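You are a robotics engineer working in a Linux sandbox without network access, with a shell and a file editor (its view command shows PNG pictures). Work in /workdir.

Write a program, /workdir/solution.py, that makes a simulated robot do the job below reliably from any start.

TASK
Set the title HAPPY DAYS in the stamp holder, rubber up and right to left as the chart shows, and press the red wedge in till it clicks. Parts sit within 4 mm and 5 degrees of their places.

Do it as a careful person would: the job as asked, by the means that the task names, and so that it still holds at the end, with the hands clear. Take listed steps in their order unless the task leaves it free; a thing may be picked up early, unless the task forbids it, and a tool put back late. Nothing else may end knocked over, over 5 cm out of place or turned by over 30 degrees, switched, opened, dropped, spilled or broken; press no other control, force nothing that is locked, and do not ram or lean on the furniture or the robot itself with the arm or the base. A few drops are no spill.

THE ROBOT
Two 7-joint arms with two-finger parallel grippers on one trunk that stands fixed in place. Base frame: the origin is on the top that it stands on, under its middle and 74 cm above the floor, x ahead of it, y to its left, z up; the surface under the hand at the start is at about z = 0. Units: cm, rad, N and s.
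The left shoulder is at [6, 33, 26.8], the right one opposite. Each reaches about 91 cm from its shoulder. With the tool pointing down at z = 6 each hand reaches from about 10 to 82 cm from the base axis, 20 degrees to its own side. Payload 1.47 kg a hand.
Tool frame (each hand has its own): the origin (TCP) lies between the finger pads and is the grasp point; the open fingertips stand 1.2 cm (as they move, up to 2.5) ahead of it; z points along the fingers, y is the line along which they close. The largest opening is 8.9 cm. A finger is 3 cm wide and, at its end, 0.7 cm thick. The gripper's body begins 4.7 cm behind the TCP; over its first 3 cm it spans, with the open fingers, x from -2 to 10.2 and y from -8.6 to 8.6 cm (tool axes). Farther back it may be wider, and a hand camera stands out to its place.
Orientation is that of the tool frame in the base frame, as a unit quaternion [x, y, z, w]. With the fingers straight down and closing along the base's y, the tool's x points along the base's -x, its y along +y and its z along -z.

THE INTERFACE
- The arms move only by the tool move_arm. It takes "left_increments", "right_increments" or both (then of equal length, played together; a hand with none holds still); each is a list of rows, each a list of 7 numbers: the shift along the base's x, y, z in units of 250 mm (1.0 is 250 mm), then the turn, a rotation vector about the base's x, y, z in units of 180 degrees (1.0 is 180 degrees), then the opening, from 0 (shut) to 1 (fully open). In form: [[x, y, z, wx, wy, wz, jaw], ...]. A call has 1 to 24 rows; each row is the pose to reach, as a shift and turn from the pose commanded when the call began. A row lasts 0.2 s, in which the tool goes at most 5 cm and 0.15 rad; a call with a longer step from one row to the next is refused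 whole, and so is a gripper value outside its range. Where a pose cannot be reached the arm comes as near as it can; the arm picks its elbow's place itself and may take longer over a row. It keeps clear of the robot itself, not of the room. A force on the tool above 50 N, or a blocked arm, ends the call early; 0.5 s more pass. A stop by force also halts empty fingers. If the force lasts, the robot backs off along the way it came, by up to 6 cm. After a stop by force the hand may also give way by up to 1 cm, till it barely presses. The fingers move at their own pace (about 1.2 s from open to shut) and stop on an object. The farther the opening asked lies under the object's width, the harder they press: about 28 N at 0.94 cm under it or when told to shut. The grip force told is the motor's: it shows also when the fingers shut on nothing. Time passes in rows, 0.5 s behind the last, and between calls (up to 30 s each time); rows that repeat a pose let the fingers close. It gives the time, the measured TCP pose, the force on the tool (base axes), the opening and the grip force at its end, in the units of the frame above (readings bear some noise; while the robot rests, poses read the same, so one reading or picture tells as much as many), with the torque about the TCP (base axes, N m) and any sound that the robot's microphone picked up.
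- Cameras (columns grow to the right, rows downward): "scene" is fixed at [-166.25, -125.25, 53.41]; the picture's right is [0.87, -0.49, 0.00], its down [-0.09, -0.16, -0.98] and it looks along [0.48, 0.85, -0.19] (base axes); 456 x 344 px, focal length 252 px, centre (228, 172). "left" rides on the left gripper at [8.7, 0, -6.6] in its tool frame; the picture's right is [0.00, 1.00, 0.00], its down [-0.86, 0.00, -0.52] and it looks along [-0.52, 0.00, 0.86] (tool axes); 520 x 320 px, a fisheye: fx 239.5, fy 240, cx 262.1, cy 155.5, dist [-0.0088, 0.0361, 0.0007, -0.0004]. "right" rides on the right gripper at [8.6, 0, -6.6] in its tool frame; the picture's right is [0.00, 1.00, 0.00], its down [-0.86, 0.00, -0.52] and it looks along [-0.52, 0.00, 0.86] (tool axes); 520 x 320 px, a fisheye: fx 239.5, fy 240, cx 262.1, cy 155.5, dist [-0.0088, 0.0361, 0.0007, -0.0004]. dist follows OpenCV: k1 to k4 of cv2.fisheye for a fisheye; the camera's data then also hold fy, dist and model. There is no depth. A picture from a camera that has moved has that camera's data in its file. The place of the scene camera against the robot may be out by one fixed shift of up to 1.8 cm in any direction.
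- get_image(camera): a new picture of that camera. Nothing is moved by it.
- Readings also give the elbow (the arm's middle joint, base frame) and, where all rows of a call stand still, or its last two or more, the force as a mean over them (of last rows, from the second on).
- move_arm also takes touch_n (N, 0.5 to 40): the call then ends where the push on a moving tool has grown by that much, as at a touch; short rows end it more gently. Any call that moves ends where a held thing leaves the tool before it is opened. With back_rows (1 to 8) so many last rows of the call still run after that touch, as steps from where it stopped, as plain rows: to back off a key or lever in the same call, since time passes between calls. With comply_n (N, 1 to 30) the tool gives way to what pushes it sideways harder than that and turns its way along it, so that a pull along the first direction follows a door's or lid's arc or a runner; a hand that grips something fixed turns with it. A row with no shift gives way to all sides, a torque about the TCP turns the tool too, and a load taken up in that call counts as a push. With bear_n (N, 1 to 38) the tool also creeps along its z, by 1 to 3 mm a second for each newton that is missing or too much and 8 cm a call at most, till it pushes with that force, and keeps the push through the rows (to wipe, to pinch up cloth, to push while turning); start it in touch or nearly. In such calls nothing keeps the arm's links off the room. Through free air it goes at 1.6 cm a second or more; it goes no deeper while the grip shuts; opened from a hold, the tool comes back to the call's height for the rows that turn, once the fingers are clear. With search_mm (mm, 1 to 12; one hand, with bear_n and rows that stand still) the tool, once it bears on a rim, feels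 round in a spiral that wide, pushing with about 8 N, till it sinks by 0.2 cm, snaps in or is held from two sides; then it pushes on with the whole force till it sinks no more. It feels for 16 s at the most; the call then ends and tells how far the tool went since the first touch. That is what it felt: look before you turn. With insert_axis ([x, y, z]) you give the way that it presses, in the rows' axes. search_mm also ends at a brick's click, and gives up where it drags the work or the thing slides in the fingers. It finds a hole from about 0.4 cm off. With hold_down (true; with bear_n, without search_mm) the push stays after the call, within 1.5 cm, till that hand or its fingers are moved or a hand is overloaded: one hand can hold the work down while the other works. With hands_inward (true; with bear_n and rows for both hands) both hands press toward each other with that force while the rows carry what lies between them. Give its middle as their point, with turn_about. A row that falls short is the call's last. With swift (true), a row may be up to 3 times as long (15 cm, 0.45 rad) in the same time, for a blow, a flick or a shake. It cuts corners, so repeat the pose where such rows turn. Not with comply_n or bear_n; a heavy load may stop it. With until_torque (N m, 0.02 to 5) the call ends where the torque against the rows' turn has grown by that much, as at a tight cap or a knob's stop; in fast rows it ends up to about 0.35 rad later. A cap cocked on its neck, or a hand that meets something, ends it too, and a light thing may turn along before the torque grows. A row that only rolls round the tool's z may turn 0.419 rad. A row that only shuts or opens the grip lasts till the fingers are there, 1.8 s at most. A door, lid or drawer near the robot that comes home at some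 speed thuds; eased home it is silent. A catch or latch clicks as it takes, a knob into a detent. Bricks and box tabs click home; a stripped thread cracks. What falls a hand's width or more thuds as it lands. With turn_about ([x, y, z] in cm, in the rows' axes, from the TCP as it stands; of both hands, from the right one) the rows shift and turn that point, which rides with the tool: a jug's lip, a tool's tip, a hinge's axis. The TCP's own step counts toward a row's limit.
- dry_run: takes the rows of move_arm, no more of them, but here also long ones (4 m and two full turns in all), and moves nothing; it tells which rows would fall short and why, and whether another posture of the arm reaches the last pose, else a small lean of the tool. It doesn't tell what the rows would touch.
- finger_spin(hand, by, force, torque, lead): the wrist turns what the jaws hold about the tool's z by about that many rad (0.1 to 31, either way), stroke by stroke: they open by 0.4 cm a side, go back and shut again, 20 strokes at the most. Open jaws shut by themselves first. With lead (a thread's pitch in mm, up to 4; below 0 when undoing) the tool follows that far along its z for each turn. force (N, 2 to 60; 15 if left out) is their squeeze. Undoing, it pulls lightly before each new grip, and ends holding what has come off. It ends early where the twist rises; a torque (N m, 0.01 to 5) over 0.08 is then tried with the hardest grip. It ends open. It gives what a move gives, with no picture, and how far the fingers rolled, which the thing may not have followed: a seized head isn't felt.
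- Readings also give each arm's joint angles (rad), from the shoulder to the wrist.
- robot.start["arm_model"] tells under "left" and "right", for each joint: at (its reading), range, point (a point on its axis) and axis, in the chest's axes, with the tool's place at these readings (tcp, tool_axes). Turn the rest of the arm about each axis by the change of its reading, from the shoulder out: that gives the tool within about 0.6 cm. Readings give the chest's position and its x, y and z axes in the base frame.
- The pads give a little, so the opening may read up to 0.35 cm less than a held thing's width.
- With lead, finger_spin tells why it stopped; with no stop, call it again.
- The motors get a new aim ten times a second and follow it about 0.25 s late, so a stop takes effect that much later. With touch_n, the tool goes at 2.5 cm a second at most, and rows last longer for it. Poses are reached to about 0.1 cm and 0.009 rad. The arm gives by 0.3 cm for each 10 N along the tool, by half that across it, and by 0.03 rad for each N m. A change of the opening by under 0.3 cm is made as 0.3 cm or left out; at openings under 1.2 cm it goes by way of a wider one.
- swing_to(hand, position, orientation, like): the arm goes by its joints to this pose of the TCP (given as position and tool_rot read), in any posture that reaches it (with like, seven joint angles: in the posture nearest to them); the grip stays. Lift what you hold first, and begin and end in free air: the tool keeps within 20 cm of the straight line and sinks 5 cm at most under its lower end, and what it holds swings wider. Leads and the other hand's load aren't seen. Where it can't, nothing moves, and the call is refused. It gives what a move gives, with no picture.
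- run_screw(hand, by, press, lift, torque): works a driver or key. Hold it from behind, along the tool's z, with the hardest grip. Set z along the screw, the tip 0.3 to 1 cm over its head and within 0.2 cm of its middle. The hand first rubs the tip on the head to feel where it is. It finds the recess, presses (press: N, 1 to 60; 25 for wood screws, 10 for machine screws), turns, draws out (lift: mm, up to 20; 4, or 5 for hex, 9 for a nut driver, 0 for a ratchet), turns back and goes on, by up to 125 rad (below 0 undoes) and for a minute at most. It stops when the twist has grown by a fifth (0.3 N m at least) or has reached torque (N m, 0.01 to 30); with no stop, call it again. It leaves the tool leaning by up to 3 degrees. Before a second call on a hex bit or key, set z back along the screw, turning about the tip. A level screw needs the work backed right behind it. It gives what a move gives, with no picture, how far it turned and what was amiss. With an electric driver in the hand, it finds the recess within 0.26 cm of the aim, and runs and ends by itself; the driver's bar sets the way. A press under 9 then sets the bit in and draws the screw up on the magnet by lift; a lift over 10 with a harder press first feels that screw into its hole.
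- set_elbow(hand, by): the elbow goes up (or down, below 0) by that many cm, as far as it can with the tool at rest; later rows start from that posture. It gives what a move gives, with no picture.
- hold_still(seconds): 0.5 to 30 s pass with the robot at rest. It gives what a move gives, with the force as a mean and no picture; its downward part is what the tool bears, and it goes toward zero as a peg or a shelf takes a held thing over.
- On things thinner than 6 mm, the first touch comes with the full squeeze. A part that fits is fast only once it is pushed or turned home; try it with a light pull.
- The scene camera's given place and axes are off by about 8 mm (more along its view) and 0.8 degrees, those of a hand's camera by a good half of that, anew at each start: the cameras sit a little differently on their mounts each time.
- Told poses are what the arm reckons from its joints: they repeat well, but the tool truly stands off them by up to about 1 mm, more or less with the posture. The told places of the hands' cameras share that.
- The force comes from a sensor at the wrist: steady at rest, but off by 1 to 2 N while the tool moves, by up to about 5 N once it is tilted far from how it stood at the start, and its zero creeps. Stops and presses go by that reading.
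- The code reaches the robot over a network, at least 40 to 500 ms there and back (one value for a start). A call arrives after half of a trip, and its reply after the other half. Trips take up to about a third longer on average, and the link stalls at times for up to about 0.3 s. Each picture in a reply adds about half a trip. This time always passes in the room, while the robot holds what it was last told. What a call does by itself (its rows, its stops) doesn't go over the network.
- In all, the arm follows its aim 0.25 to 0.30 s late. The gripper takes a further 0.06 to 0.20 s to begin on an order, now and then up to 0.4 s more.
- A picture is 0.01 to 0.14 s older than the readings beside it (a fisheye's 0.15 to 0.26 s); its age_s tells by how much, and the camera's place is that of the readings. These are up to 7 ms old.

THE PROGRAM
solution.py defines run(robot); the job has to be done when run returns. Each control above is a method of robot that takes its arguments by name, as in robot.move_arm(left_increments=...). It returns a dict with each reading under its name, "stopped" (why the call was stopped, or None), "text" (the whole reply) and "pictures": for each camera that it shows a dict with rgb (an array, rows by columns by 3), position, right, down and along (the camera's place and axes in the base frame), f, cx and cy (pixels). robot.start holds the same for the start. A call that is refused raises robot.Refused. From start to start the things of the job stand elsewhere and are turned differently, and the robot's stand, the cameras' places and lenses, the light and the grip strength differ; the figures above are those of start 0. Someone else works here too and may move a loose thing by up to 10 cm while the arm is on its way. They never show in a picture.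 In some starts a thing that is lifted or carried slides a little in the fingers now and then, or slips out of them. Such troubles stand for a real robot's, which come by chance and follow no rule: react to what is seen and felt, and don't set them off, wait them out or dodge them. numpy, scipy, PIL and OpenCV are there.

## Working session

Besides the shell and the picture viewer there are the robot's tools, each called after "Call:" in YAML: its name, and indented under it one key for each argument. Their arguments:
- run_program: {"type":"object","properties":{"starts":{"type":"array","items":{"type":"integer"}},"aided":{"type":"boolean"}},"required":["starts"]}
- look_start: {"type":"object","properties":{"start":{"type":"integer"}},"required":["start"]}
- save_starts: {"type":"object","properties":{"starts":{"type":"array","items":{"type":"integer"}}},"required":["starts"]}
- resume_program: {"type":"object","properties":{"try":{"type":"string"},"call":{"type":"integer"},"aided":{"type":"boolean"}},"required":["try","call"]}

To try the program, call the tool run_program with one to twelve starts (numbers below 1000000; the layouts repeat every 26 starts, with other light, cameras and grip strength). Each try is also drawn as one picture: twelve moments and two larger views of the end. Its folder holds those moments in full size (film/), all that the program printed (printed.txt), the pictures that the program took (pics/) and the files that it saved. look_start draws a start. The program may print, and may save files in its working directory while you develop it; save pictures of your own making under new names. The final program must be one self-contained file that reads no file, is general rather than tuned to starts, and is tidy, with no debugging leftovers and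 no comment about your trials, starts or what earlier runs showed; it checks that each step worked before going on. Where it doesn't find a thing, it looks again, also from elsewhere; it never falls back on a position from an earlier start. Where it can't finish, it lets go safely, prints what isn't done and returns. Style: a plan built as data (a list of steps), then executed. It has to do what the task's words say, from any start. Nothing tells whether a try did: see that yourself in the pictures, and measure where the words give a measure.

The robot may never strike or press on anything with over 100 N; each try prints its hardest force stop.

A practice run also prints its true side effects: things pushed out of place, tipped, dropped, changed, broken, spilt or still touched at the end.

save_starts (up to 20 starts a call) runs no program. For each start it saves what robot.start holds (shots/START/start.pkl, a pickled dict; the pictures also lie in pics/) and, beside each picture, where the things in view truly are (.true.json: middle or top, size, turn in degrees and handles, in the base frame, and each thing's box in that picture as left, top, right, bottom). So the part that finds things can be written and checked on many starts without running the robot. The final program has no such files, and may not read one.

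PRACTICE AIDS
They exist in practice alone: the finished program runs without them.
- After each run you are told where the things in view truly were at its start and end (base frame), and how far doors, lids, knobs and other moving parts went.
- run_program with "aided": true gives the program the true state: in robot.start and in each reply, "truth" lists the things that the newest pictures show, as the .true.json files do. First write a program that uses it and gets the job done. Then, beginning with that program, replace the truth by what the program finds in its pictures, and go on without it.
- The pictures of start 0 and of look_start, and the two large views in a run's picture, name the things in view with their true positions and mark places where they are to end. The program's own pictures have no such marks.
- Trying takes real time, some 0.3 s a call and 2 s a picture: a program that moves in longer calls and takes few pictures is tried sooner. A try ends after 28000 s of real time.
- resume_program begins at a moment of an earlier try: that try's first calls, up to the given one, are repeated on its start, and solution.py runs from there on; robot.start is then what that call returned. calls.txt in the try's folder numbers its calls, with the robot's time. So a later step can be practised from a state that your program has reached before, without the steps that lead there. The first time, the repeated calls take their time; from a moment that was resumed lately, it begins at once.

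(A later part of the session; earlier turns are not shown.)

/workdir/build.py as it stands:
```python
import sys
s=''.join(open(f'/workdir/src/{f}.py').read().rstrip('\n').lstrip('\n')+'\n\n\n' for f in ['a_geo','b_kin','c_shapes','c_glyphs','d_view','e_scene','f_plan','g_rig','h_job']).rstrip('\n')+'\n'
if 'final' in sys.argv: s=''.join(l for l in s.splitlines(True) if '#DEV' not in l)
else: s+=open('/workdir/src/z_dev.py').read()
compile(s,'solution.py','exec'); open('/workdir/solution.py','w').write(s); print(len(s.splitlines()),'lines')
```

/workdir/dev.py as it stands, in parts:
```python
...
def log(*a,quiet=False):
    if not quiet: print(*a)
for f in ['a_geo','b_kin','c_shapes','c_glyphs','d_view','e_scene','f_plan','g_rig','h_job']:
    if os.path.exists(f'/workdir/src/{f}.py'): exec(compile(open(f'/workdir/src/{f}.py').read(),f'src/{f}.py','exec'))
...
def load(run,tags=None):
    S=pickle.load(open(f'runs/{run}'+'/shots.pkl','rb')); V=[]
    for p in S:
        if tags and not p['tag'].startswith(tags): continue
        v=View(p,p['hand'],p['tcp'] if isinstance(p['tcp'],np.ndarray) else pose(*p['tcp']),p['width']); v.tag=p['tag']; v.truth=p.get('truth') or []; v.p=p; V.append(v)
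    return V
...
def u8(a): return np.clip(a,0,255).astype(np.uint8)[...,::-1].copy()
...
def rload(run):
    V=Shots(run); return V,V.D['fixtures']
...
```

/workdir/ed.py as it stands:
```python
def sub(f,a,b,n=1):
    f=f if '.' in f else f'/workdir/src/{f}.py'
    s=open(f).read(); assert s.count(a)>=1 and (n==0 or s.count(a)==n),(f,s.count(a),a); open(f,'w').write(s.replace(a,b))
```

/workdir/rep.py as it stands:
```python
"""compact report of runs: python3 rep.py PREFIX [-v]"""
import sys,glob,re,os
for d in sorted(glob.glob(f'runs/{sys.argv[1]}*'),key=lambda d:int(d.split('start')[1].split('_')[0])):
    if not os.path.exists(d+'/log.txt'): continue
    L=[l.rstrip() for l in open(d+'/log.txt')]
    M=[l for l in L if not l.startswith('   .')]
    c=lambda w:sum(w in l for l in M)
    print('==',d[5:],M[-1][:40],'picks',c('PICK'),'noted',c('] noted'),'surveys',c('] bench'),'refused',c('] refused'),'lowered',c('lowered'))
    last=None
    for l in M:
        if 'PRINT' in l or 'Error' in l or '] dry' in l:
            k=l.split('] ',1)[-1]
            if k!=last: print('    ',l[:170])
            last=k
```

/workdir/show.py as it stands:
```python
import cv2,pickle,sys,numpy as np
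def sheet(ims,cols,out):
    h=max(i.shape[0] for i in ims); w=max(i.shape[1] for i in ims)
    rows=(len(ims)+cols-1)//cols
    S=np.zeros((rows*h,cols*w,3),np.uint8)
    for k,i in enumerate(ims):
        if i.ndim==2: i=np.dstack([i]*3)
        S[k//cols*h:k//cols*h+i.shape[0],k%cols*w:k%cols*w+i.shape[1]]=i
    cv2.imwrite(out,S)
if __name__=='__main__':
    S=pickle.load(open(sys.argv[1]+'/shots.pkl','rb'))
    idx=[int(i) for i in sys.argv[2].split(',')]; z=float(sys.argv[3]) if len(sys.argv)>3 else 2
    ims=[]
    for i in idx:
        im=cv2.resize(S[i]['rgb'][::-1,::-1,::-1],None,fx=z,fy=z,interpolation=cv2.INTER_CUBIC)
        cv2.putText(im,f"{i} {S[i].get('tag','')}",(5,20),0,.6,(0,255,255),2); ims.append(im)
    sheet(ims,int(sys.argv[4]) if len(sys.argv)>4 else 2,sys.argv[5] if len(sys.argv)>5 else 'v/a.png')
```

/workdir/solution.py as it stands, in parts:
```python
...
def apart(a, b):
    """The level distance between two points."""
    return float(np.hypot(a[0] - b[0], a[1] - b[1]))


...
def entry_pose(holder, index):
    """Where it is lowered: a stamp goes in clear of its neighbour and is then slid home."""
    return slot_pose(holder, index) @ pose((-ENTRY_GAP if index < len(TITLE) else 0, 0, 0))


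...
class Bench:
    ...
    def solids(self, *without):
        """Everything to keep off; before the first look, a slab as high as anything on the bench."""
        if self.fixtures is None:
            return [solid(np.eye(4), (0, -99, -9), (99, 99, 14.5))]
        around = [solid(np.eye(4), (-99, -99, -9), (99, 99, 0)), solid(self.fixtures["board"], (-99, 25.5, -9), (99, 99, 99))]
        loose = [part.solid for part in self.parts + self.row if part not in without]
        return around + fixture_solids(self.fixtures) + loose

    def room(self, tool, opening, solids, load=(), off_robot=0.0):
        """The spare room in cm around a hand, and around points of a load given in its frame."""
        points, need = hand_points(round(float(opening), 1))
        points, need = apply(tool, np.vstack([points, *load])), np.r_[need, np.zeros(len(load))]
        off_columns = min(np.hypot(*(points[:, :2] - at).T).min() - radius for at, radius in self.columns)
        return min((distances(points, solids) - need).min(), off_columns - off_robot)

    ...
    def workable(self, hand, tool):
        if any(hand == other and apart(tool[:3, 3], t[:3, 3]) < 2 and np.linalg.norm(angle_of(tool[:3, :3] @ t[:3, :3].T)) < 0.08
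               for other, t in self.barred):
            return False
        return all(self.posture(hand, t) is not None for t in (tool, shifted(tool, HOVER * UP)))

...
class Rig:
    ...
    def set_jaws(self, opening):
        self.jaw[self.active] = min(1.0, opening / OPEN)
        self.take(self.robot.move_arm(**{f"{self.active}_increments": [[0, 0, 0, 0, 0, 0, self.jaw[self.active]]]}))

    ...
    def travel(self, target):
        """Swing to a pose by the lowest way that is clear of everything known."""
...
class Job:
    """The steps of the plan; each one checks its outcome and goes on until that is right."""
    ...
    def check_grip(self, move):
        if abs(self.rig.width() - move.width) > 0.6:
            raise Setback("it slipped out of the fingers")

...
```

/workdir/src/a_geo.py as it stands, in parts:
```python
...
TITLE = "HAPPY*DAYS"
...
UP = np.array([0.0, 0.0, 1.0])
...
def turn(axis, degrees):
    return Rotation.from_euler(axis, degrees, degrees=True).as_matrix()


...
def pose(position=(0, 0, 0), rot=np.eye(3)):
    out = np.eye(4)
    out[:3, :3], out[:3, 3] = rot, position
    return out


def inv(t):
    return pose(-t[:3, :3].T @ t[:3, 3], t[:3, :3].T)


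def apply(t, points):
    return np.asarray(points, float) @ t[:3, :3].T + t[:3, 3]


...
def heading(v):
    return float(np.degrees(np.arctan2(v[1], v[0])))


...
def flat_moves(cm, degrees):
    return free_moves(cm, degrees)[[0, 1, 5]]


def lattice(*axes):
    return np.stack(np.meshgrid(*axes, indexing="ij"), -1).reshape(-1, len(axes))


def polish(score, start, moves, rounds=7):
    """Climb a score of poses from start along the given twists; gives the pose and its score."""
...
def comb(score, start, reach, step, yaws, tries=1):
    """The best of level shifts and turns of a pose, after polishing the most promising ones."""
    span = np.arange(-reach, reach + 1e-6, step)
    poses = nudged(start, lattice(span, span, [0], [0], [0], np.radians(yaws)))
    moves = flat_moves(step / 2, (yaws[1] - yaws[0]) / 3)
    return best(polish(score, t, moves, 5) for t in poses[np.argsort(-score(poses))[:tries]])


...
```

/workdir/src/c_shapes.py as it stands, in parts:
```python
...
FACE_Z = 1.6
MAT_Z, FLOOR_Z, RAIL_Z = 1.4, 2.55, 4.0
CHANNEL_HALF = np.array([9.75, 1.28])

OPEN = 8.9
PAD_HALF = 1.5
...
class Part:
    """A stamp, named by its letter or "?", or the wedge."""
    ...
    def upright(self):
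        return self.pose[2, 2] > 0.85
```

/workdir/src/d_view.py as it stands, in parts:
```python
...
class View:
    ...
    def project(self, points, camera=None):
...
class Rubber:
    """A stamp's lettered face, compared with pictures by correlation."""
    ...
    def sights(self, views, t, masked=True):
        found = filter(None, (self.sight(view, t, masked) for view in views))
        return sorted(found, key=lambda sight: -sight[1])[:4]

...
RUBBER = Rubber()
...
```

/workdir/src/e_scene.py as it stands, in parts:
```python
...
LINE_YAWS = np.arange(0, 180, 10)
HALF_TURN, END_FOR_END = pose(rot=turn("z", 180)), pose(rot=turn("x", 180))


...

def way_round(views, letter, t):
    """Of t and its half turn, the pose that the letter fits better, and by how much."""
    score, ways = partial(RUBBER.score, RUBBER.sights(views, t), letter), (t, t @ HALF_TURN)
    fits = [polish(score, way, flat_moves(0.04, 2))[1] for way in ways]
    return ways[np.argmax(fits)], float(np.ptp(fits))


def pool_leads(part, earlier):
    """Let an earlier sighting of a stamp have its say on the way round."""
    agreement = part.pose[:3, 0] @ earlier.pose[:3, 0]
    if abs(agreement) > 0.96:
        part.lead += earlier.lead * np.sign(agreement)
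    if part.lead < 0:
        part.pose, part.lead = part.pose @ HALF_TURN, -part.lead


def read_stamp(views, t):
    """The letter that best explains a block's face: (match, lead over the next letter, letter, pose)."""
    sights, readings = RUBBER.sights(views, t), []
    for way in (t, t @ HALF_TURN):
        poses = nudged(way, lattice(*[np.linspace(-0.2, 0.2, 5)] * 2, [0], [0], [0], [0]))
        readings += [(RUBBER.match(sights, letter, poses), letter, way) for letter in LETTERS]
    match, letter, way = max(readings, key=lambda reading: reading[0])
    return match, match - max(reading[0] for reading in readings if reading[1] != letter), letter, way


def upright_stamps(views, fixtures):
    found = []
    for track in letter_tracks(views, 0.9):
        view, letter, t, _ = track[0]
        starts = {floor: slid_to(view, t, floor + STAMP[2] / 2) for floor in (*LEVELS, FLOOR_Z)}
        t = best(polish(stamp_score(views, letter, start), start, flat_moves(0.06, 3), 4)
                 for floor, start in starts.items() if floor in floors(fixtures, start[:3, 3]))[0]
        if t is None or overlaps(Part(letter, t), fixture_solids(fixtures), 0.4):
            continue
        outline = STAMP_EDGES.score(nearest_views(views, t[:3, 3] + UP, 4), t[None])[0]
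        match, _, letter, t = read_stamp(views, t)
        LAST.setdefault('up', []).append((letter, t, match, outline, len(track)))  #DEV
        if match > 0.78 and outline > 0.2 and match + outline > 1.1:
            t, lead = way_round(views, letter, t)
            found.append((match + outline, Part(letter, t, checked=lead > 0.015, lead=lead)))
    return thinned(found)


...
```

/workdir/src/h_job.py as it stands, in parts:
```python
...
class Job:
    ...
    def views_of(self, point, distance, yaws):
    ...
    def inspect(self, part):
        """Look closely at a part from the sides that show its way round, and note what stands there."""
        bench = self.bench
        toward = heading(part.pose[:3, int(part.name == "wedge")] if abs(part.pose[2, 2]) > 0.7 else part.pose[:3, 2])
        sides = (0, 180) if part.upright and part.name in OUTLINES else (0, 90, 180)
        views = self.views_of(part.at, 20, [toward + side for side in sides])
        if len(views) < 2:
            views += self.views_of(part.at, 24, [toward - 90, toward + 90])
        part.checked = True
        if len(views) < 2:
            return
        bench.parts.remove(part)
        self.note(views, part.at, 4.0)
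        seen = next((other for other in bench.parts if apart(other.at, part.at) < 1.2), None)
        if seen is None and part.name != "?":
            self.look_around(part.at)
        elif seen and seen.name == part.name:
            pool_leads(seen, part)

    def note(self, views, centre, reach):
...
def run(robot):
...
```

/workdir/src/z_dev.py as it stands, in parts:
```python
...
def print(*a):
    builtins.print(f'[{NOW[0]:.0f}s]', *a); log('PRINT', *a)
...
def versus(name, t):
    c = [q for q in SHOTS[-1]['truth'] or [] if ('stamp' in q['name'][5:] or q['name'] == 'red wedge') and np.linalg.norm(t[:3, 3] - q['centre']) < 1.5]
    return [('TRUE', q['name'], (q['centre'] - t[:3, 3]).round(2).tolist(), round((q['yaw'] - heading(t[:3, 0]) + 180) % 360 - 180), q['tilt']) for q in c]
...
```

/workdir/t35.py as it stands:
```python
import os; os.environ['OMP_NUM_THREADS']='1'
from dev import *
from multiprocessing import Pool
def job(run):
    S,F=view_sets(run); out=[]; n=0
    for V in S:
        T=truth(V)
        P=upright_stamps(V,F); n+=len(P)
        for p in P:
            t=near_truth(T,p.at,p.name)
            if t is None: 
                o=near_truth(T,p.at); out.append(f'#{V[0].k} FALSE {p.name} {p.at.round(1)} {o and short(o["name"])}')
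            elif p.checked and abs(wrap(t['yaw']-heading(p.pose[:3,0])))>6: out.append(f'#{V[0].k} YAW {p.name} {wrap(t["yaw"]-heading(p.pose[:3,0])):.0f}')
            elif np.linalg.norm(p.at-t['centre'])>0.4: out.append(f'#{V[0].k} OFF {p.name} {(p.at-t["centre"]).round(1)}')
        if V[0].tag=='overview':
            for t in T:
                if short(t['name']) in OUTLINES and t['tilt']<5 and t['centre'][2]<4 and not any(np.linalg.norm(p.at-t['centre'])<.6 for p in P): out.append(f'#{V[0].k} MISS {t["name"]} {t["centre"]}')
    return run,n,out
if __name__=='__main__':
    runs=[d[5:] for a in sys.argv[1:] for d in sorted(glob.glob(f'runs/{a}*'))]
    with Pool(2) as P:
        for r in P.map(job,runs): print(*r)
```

```bash
cd /workdir && python3 rep.py 018 | cut -c1-160; grep '"H"' -A2 src/c_glyphs.py | head -4; cat > t37.py <<'E'
import os; os.environ['OMP_NUM_THREADS']='1'
from dev import *
from multiprocessing import Pool
def one(run):
    V,F=rload(run); out=[]
    for k in range(len(V)):
        T=[t for t in V.S[k].get('truth') or [] if t['name']=='letter h stamp' and t['tilt']<3]
        if not T: continue
        t=T[0]; t0=pose((*t['centre'][:2],t['foot_top_z'][0]+1.65),turn('z',t['yaw']))
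        if np.linalg.norm(np.array(V.S[k]['position'])-t0[:3,3])>30: continue
        v=V[k]; S=RUBBER.sights([v],t0,masked=v.tag!='measure_load')
        if not S: continue
        fits=[comb(partial(RUBBER.score,S,'H'),w,0.24,0.08,(-3.,0.,3.)) for w in (t0,t0@HALF_TURN)]
        if fits[0][1]<0.88: continue
        t1=fits[0][0]; e=apply(inv(t1),v.eye)-FACE_Z*UP
        P=apply(t1,lattice(np.arange(-1.1,1.101,0.025),np.arange(-1.4,1.401,0.025),[FACE_Z])).reshape(89,113,3)
        im=cv2.remap(v.rgb,v.project(P),None,cv2.INTER_CUBIC)
        out.append(dict(run=run,k=k,tag=v.tag,hand=v.hand,eye=e,w=S[0][1],fit=fits[0][1],m=fits[0][1]-fits[1][1],im=im.astype(np.float16),z=t0[2,3]))
    return out
if __name__=='__main__':
    R=[r[5:] for r in sorted(glob.glob('runs/01[4568]_*'))]
    with Pool(2) as p: res=sum(p.map(one,R),[])
    pickle.dump(res,open('cache/t37.pkl','wb'))
    for lo,hi in ((0,13),(13,17),(17,22),(22,31)):
        for name,sel in (('side',lambda e:abs(e[1])<0.3*abs(e[0])),('mid',lambda e:0.3*abs(e[0])<=abs(e[1])<2*abs(e[0])),('end',lambda e:abs(e[1])>=2*abs(e[0]))):
            m=np.array([r['m'] for r in res if lo<=np.linalg.norm(r['eye'])<hi and sel(r['eye'])])*1000
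            if len(m): print(lo,hi,name,len(m),'mean %.2f sd %.2f wrong %d'%(m.mean(),m.std(),(m<0).sum()))
    for r in res:
        if r['run']=='018_start32' and r['k']<24: print(r['k'],r['tag'],r['eye'].round(0),round(r['m']*1000,1))
E
python3 t37.py
```

```text
== 018_start3 [486s #55] END cpu 23 picks 12 noted 3 surveys 1 refused 0 lowered 12
     [168s #26] PRINT P: it is no longer where it was seen
== 018_start8 [706s #75] END cpu 34 picks 17 noted 8 surveys 1 refused 0 lowered 12
     [293s #37] PRINT Y: it is no longer where it was seen
     [340s #41] PRINT *: it slipped out of the fingers
     [399s #48] PRINT D: it slipped out of the fingers
== 018_start11 [612s #59] END cpu 38 picks 13 noted 4 surveys 1 refused 0 lowered 12
== 018_start12 [625s #55] END cpu 22 picks 12 noted 3 surveys 1 refused 0 lowered 12
== 018_start14 [471s #55] END cpu 24 picks 12 noted 3 surveys 1 refused 0 lowered 12
     [214s #26] PRINT Y: it slipped out of the fingers
== 018_start27 [510s #51] END cpu 19 picks 11 noted 2 surveys 1 refused 0 lowered 12
== 018_start28 [528s #59] END cpu 23 picks 13 noted 4 surveys 1 refused 0 lowered 12
== 018_start31 [622s #71] END cpu 32 picks 15 noted 7 surveys 1 refused 0 lowered 14
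== 018_start32 [580s #62] END cpu 28 picks 13 noted 5 surveys 1 refused 0 lowered 16
    "H": "30 16 30 50 14 56 14 83 79 83 79 56 61 50 61 -50 79 -56 79 -83 14 -83 14 -56 30 -50 30 -14 -30 -14 "
         "-30 -50 -14 -56 -14 -83 -79 -83 -79 -56 -61 -50 -61 50 -79 56 -79 83 -14 83 -14 56 -30 50 -30 16",
    "A": "-8 85 -16 73 -61 -43 -66 -49 -77 -52 -77 -81 -22 -81 -17 -73 -17 -57 -24 -48 -24 -42 -8 -36 15 -37 24 "
0 13 side 9 mean 1.79 sd 1.19 wrong 0
0 13 mid 23 mean 1.51 sd 0.94 wrong 1
0 13 end 7 mean 1.39 sd 0.57 wrong 0
13 17 side 81 mean 1.55 sd 0.70 wrong 1
13 17 mid 8 mean 1.42 sd 0.50 wrong 0
13 17 end 26 mean 1.41 sd 1.24 wrong 5
17 22 side 160 mean 1.79 sd 1.46 wrong 20
17 22 mid 21 mean 1.45 sd 1.45 wrong 7
17 22 end 64 mean 1.63 sd 1.43 wrong 10
22 31 side 108 mean 2.03 sd 1.26 wrong 8
22 31 mid 74 mean 1.70 sd 1.22 wrong 6
22 31 end 29 mean 0.87 sd 1.30 wrong 9
1 overview [ 4. 13. 23.] 0.6
2 overview [ 8.  6. 26.] -0.6
12 views_of [13. -0. 12.] -1.9
13 views_of [-13.   0.  12.] 2.7
14 pick_up [ 9.  0. 11.] 0.7
15 measure_load [9. 0. 7.] 3.4
16 put_in_row [ 9.  0. 12.] 0.6
19 put_in_row [10.  0. 12.] 0.8
22 put_in_row [12.  0. 12.] -0.7
```

```bash
cd /workdir && cat > t38.py <<'E'
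from dev import *
res=pickle.load(open('cache/t37.pkl','rb'))
runs=sorted({r['run'] for r in res})
print(' | '.join('%s %d %.1f %.1f'%(run[1:].replace('start',''),len(m),np.mean(m),np.std(m)) for run in runs for m in [[r['m']*1000 for r in res if r['run']==run]]))
ims=[]
for sel in (lambda r:r['w']>200 and r['tag']!='measure_load',lambda r:80<r['w']<=200):
    A=np.array([r['im'].astype(np.float32)/r['im'][10:-10,10:-10].astype(np.float32).mean() for r in res if sel(r)]); print(len(A))
    m=A.mean(0); d=m-m[::-1,::-1]
    ims.append(np.hstack([m*100,128+d*300]))
cv2.imwrite('o.png',cv2.resize(u8(np.vstack(ims)),None,fx=4,fy=4,interpolation=cv2.INTER_CUBIC))
E
python3 t38.py
```

```text
14_1 17 0.5 1.0 | 14_17 8 1.4 1.6 | 14_7 22 1.0 1.7 | 15_0 23 1.7 1.1 | 15_17 35 1.9 0.9 | 15_21 29 2.1 1.1 | 15_22 28 1.9 1.1 | 15_4 43 1.6 1.3 | 15_7 36 1.5 1.2 | 16_0 22 1.6 1.0 | 16_10 22 2.0 1.3 | 16_13 25 1.2 1.1 | 16_17 23 2.3 1.3 | 16_4 24 1.6 1.3 | 16_5 18 2.3 1.0 | 16_7 25 1.8 1.2 | 16_9 28 1.7 1.3 | 18_11 19 1.9 1.1 | 18_12 21 1.5 1.0 | 18_14 17 2.4 1.5 | 18_27 17 1.7 1.2 | 18_28 20 2.0 1.0 | 18_3 23 1.9 1.4 | 18_31 21 1.9 1.0 | 18_32 22 0.3 1.3 | 18_8 22 2.0 0.9
80
325
```

View /workdir/o.png

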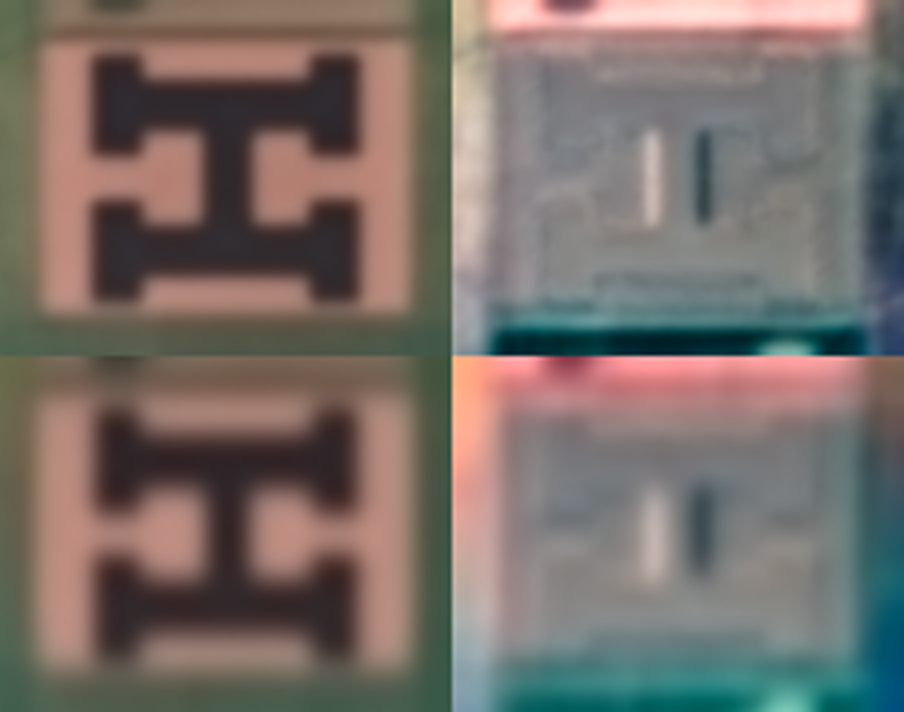

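```bash
cd /workdir && cat > t39.py <<'E'
import os; os.environ['OMP_NUM_THREADS']='1'
from dev import *
from multiprocessing import Pool
res=pickle.load(open('cache/t37.pkl','rb'))
FINE=Rubber(); FINE.points=lattice(np.arange(-0.725, 0.73, 0.05), np.arange(-1.025, 1.03, 0.05), [FACE_Z]); FINE.shading=np.linalg.qr(FINE.points)[0]
def one(run):
    V,F=rload(run); out=[]
    for r in res:
        if r['run']!=run: continue
        v=V[r['k']]; t=[t for t in v.truth if t['name']=='letter h stamp'][0]; t0=pose((*t['centre'][:2],t['foot_top_z'][0]+1.65),turn('z',t['yaw']))
        S=RUBBER.sights([v],t0,masked=v.tag!='measure_load'); t1=comb(partial(RUBBER.score,S,'H'),t0,0.24,0.08,(-3.,0.,3.))[0]
        Y=v.rgb@np.float32((.299,.587,.114)); ms=[]
        for im,R in ((v.red,RUBBER),(v.red,FINE),(cv2.GaussianBlur(Y,(0,0),.6),RUBBER),(cv2.GaussianBlur(Y,(0,0),.6),FINE)):
            v.__dict__['red']=im
            f=[polish(partial(R.score,S,'H'),w,flat_moves(0.04,2))[1] for w in (t1,t1@HALF_TURN)]; ms.append(1000*(f[0]-f[1]))
        out.append((r['eye'],ms,run))
    return out
if __name__=='__main__':
    with Pool(2) as p: R=sum(p.map(one,sorted({r['run'] for r in res})),[])
    for lo,hi in ((0,13),(13,17),(17,22),(22,31)):
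        for name,sel in (('+x',lambda e:abs(e[1])<0.3*e[0]),('-x',lambda e:abs(e[1])<-0.3*e[0]),('mid',lambda e:0.3*abs(e[0])<=abs(e[1])<2*abs(e[0])),('+y',lambda e:e[1]>=2*abs(e[0])),('-y',lambda e:-e[1]>=2*abs(e[0]))):
            m=np.array([ms for e,ms,_ in R if lo<=np.linalg.norm(e)<hi and sel(e)])
            if len(m)>2: print(lo,hi,name,len(m),m.mean(0),m.std(0),(m<0).sum(0))
E
python3 t39.py
```

```text
0 13 +x 4 [1.97 2.12 2.17 2.27] [0.87 1.   0.94 1.12] [0 0 0 0]
0 13 -x 5 [1.61 1.44 1.58 1.17] [1.29 1.95 1.52 2.3 ] [0 2 1 3]
0 13 mid 23 [1.55 1.51 1.47 1.54] [0.94 1.1  1.15 1.21] [1 0 1 1]
0 13 +y 3 [1.75 2.11 2.23 2.29] [0.67 0.6  0.62 0.6 ] [0 0 0 0]
0 13 -y 4 [1.24 1.17 1.42 1.64] [0.2  0.27 0.55 0.48] [0 0 0 0]
13 17 +x 14 [0.84 1.04 0.96 1.15] [0.44 0.49 0.4  0.55] [1 1 1 1]
13 17 -x 67 [1.77 1.42 1.3  1.12] [0.64 0.72 0.65 0.7 ] [0 1 1 3]
13 17 mid 8 [1.46 1.56 1.58 1.6 ] [0.51 0.54 0.67 0.67] [0 0 0 0]
13 17 +y 16 [0.93 1.75 1.45 1.98] [1.3  1.26 1.21 1.23] [4 0 0 0]
13 17 -y 10 [2.3  1.93 1.53 1.57] [0.55 0.49 0.71 0.61] [0 0 0 0]
17 22 +x 49 [0.25 0.66 0.61 0.96] [1.08 1.08 0.99 1.04] [19 17 15 10]
17 22 -x 111 [2.55 2.26 2.06 1.88] [0.98 1.   0.97 0.98] [0 0 0 1]
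17 22 mid 21 [1.49 1.37 1.1  1.11] [1.43 0.89 0.83 0.75] [5 2 2 1]
17 22 +y 13 [-0.25  0.13  0.03  0.32] [0.95 1.08 1.16 1.17] [8 5 5 4]
17 22 -y 51 [2.16 1.67 1.45 1.37] [1.09 1.06 1.   0.95] [2 3 3 4]
22 31 +x 28 [1.22 1.29 1.19 1.25] [1.06 1.12 1.04 1.11] [5 5 5 5]
22 31 -x 80 [2.36 2.39 1.91 1.98] [1.17 1.2  1.11 1.13] [2 3 3 3]
22 31 mid 74 [1.74 1.57 1.51 1.45] [1.23 1.13 1.03 1.05] [7 6 5 4]
22 31 +y 16 [0.19 0.63 0.42 0.74] [0.97 1.02 0.85 0.85] [7 2 4 1]
22 31 -y 13 [1.81 1.29 1.6  1.24] [1.07 0.98 0.79 0.82] [2 1 1 1]
```

```bash
cd /workdir && python3 - <<'E'
from ed import sub
sub('e_scene','''    score, ways = partial(RUBBER.score, RUBBER.sights(views, t), letter), (t, t @ HALF_TURN)
    fits = [polish(score, way, flat_moves(0.04, 2))[1] for way in ways]
    return ways[np.argmax(fits)], float(np.ptp(fits))
''','''    score = partial(RUBBER.score, RUBBER.sights(views, part.pose), part.name)
    t = polish(score, part.pose, flat_moves(0.08, 3), 4)[0]
    fits = [polish(score, way, flat_moves(0.04, 2))[1] for way in (t, t @ HALF_TURN)]
    return fits[0] - fits[1]
''')
sub('e_scene','''def way_round(views, letter, t):
    """Of t and its half turn, the pose that the letter fits better, and by how much."""''','''def lead_of(views, part):
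    """How much better a stamp's letter fits as the stamp is thought to stand than after a half turn."""''')
s=open('src/e_scene.py').read(); a=s.index('def pool_leads'); b=s.index('def read_stamp')
open('src/e_scene.py','w').write(s[:a]+s[b:])
sub('e_scene','''            t, lead = way_round(views, letter, t)
            found.append((match + outline, Part(letter, t, checked=lead > 0.015, lead=lead)))''','''            part = Part(letter, t)
            part.add_lead(lead_of(views, part))
            part.checked = part.lead > 0.015
            found.append((match + outline, part))''')
sub('e_scene','''HALF_TURN, END_FOR_END = pose(rot=turn("z", 180)), pose(rot=turn("x", 180))
''','')
sub('c_shapes','''CHANNEL_HALF = np.array([9.75, 1.28])
''','''CHANNEL_HALF = np.array([9.75, 1.28])
HALF_TURN, END_FOR_END = pose(rot=turn("z", 180)), pose(rot=turn("x", 180))
''')
sub('c_shapes','''        return self.pose[2, 2] > 0.85
''','''        return self.pose[2, 2] > 0.85

    def add_lead(self, lead):
        """Weigh one more sighting of its way round, and turn the pose if the sum speaks against it."""
        total = self.lead + lead
        self.pose, self.lead = self.pose if total >= 0 else self.pose @ HALF_TURN, abs(total)
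''')
sub('h_job','''        elif seen and seen.name == part.name:
            pool_leads(seen, part)
''','''        elif seen and seen.upright and seen.name in TITLE:
            agreement = seen.pose[:3, 0] @ part.pose[:3, 0]
            seen.add_lead(part.lead * agreement if seen.name == part.name and abs(agreement) > 0.96 else 0)
            self.tell_way_round(seen)

    def tell_way_round(self, part):
        """Look at a nearly symmetric letter from more and more sides till it is clear where its head is."""
        for side in (20, -20, 40, -40):
            if part.lead < 0.0035:
                toward = heading(part.pose[:3, 0]) + side
                for view in self.views_of(part.at, 17, (toward + 180, toward)):
                    part.add_lead(lead_of([view], part) / 2)
                log("way round", round(heading(part.pose[:3, 0])), round(part.lead, 4), versus(part.name, part.pose))  #DEV
''')
E
grep -n "way_round" src/[a-h]_*.py; python3 t35.py 018 | cut -c1-300; grep -h lowered runs/018_start*/log.txt | awk '{s=$4; p=$6; if (s>0.3||p>0.9||p<-0.9) print}'; grep -A14 "PRINT.*slipped" runs/018_start{8,14}/log.txt | grep -v "   \. " | cut -c9-330; for r in runs/018_*; do grep -B3 "held thing left" $r/log.txt | cut -c1-90 | sed "s/^/${r#runs/0} /"; done
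```

```text
src/h_job.py:103:            self.tell_way_round(seen)
src/h_job.py:105:    def tell_way_round(self, part):
018_start11 33 []
018_start12 30 []
018_start14 28 []
018_start27 24 []
018_start28 32 []
018_start3 32 []
018_start31 38 []
018_start32 35 []
018_start8 50 []
[502s #47] lowered 1.2 push -0.2 0.2 at 30.52
[118s #15] lowered 1.14 push 0.1 -0.1 at 30.56
[252s #31] lowered 1.22 push -3.0 -0.2 at 30.56
[292s #30] lowered 1.14 push 0.1 -0.2 at 30.54
[216s #27] lowered 1.22 push -1.0 2.5 at 30.55
[118s #18] lowered 1.15 push 0.1 -0.1 at 30.52
[289s #34] lowered 1.16 push -0.2 0.0 at 30.5
[320s #37] lowered 1.12 push -0.3 0.1 at 30.54
[592s #68] lowered 1.28 push -0.3 0.1 at 30.61
[154s #21] lowered 1.19 push 0.2 0.2 at 30.54
[184s #24] lowered 1.2 push -0.1 0.2 at 30.56
[187s #24] lowered 0.09 push -2.7 1.1 at 30.55
[213s #27] lowered 1.07 push 0.0 0.2 at 30.57
[244s #30] lowered 1.1 push -0.4 -0.1 at 30.53
[272s #33] lowered 1.26 push -1.6 2.1 at 30.56
[551s #59] lowered 0.55 push -0.1 -0.2 at 30.48
[138s #19] lowered 1.15 push 0.0 0.0 at 30.56
_start8/log.txt:[340s #41] PRINT *: it slipped out of the fingers
_start8/log.txt-[351s #44] noted [('*', [35.18, -3.36, 3.05], -155, 1.0, 1, 1), ('B', [32.6, 3.99, 3.05], -87, 1.0, 1, 1)]  []
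_start8/log.txt-[351s #44] PICK * right [35.18 -3.36  3.05] w 2.4 open 3.6 pitch 0 goal [ 30.6 -11.2   4.2]
_start8/log.txt-[359s #45] hover [-0.07 -0.05  0.  ] 1.0 [('TRUE', 'star stamp', [-0.01, 0.01, -0.05], 0, 0)]

_start8/log.txt:[399s #48] PRINT D: it slipped out of the fingers
_start8/log.txt-[408s #51] noted [('D', [36.97, -17.26, 3.05], -92, 1.0, 1, 1)]  []
_start8/log.txt-[408s #51] PICK D right [ 36.97 -17.26   3.05] w 2.4 open 3.6 pitch 0 goal [30.6 -9.4  4.2]
_start8/log.txt-[418s #52] hover [ 0.01 -0.09  0.  ] 0.0 [('TRUE', 'letter d stamp', [-0.08, 0.05, -0.05], 0, 0)]

_start14/log.txt:[214s #26] PRINT Y: it slipped out of the fingers
_start14/log.txt-[225s #29] noted [('wedge', [40.03, 23.46, 2.95], 89, 1.0, 1, 0), ('*', [40.65, 6.01, 3.05], -122, 1.0, 1, 1), ('Y', [37.83, 11.77, 3.05], 135, 1.0, 1, 1), ('B', [32.4, 8.99, 3.05], -88, 1.0, 1, 1)]  [1.22, 0.83, 0.67, 0.77]
_start14/log.txt-[225s #29] PICK Y left [ 21.76 -36.15   3.05] w 2.4 open 3.6 pitch 0 goal [30.6 -8.1  4.2]
_start14/log.txt-[236s #30] hover [ 0.02 -0.04  0.  ] -0.5 [('TRUE', 'letter y stamp', [-0.08, -0.02, -0.05], 0, 0)]
18_start14    . [208s #26] glide l [35.77, 26.05, 5.78] F [-0.3, -0.4, 0.3] w 3.6 q [0.6, -0.2, -0.4,
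18_start14    . [209s #26] set_jaws l [35.77, 26.05, 5.8] F [-0.3, -0.2, 0.7] w 2.4 q [0.6, -0.2, -0.
18_start14    . [210s #26] glide l [35.79, 26.06, 10.13] F [0.1, 0.2, -0.2] w 2.4 q [0.5, -0.4, -0.3,
18_start14    . [214s #26] travel l [38.22, 9.74, 12.24] F [-0.6, -0.2, -0.1] w 0.0 q [0.7, -0.1, -0.
18_start8 [333s #41] hover [ 0.03 -0.07  0.  ] 0.6 [('TRUE', 'star stamp', [-0.08, -0.0, -0.05], 0, 
18_start8    . [336s #41] glide r [35.94, -3.05, 5.68] F [-0.2, 0.1, 0.5] w 3.48 q [0.7, 0.2, 0.1, 2
18_start8    . [338s #41] set_jaws r [35.93, -3.04, 5.7] F [-0.2, 0.2, 0.6] w 2.4 q [0.7, 0.2, 0.1, 
18_start8    . [340s #41] glide r [35.91, -3.07, 10.06] F [-0.2, 0.1, 0.0] w 0.0 q [0.7, 0.0, 0.1, 2
18_start8 --
18_start8    . [394s #48] set_jaws r [32.7, -27.24, 5.66] F [-0.1, -0.1, 0.4] w 2.4 q [0.2, -0.3, -0
18_start8    . [396s #48] glide r [32.74, -27.26, 10.03] F [-0.1, 0.2, 0.0] w 2.4 q [0.2, -0.5, -0.0
18_start8    . [397s #48] travel r [40.5, -26.94, 20.98] F [-0.6, 0.4, 0.3] w 2.4 q [0.2, -0.4, -0.0
18_start8    . [399s #48] travel r [33.94, -11.88, 21.0] F [0.4, -0.7, 0.2] w 0.0 q [0.6, -0.4, 0.0,
```

```bash
cd /workdir && cat > exp_drop.py <<'E'

_pick = Job.pick_up; DROP = {}
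def pick_up(self, move):
    _pick(self, move)
    rig, b = self.rig, self.bench
    rng = DROP.setdefault('rng', np.random.default_rng(int(np.asarray(rig.robot.start['pictures']['left']['rgb']).sum()) % 9973))
    n = len(b.row)
    if n in DROP.setdefault('which', list(rng.choice(11, 4, replace=False))) and move.part.upright and apart(move.goal[:3, 3], entry_pose(b.fixtures['holder'], n)[:3, 3]) < 0.1:
        DROP['which'].remove(n)
        for _ in range(20):
            at = apply(b.fixtures['holder'], (rng.uniform(-10, 10), rng.uniform(-2.6, 2.6), rng.uniform(7, 17)))
            goal = pose(at, turn('z', rng.uniform(-60, 60)) @ turn('x', rng.normal(0, 4)) @ move.goal[:3, :3])
            t = goal @ inv(rig.load.pose)
            if b.workable(move.hand, t) and b.room(t, 4, b.solids()) > 1: break
        rig.travel(t); rig.set_jaws(move.width + 1.0); rig.set_jaws(0)
        r = rig.robot.get_image(camera=rig.active)
        q = [(q['name'], (np.array(q['centre']) - b.fixtures['holder'][:3, 3] * (1, 1, 0)).round(1).tolist(), q['yaw'], q['tilt']) for q in r.get('truth') or [] if q['name'] == {'*': 'star stamp', 'wedge': 'red wedge'}.get(move.part.name, f'letter {move.part.name.lower()} stamp')]
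        log('DROP', n, move.part.name, at.round(1), q)
        self.check_grip(move)
Job.pick_up = pick_up
TRIES = 12
E
python3 build.py && cat exp_drop.py >> solution.py
```

```text
1846 lines
```

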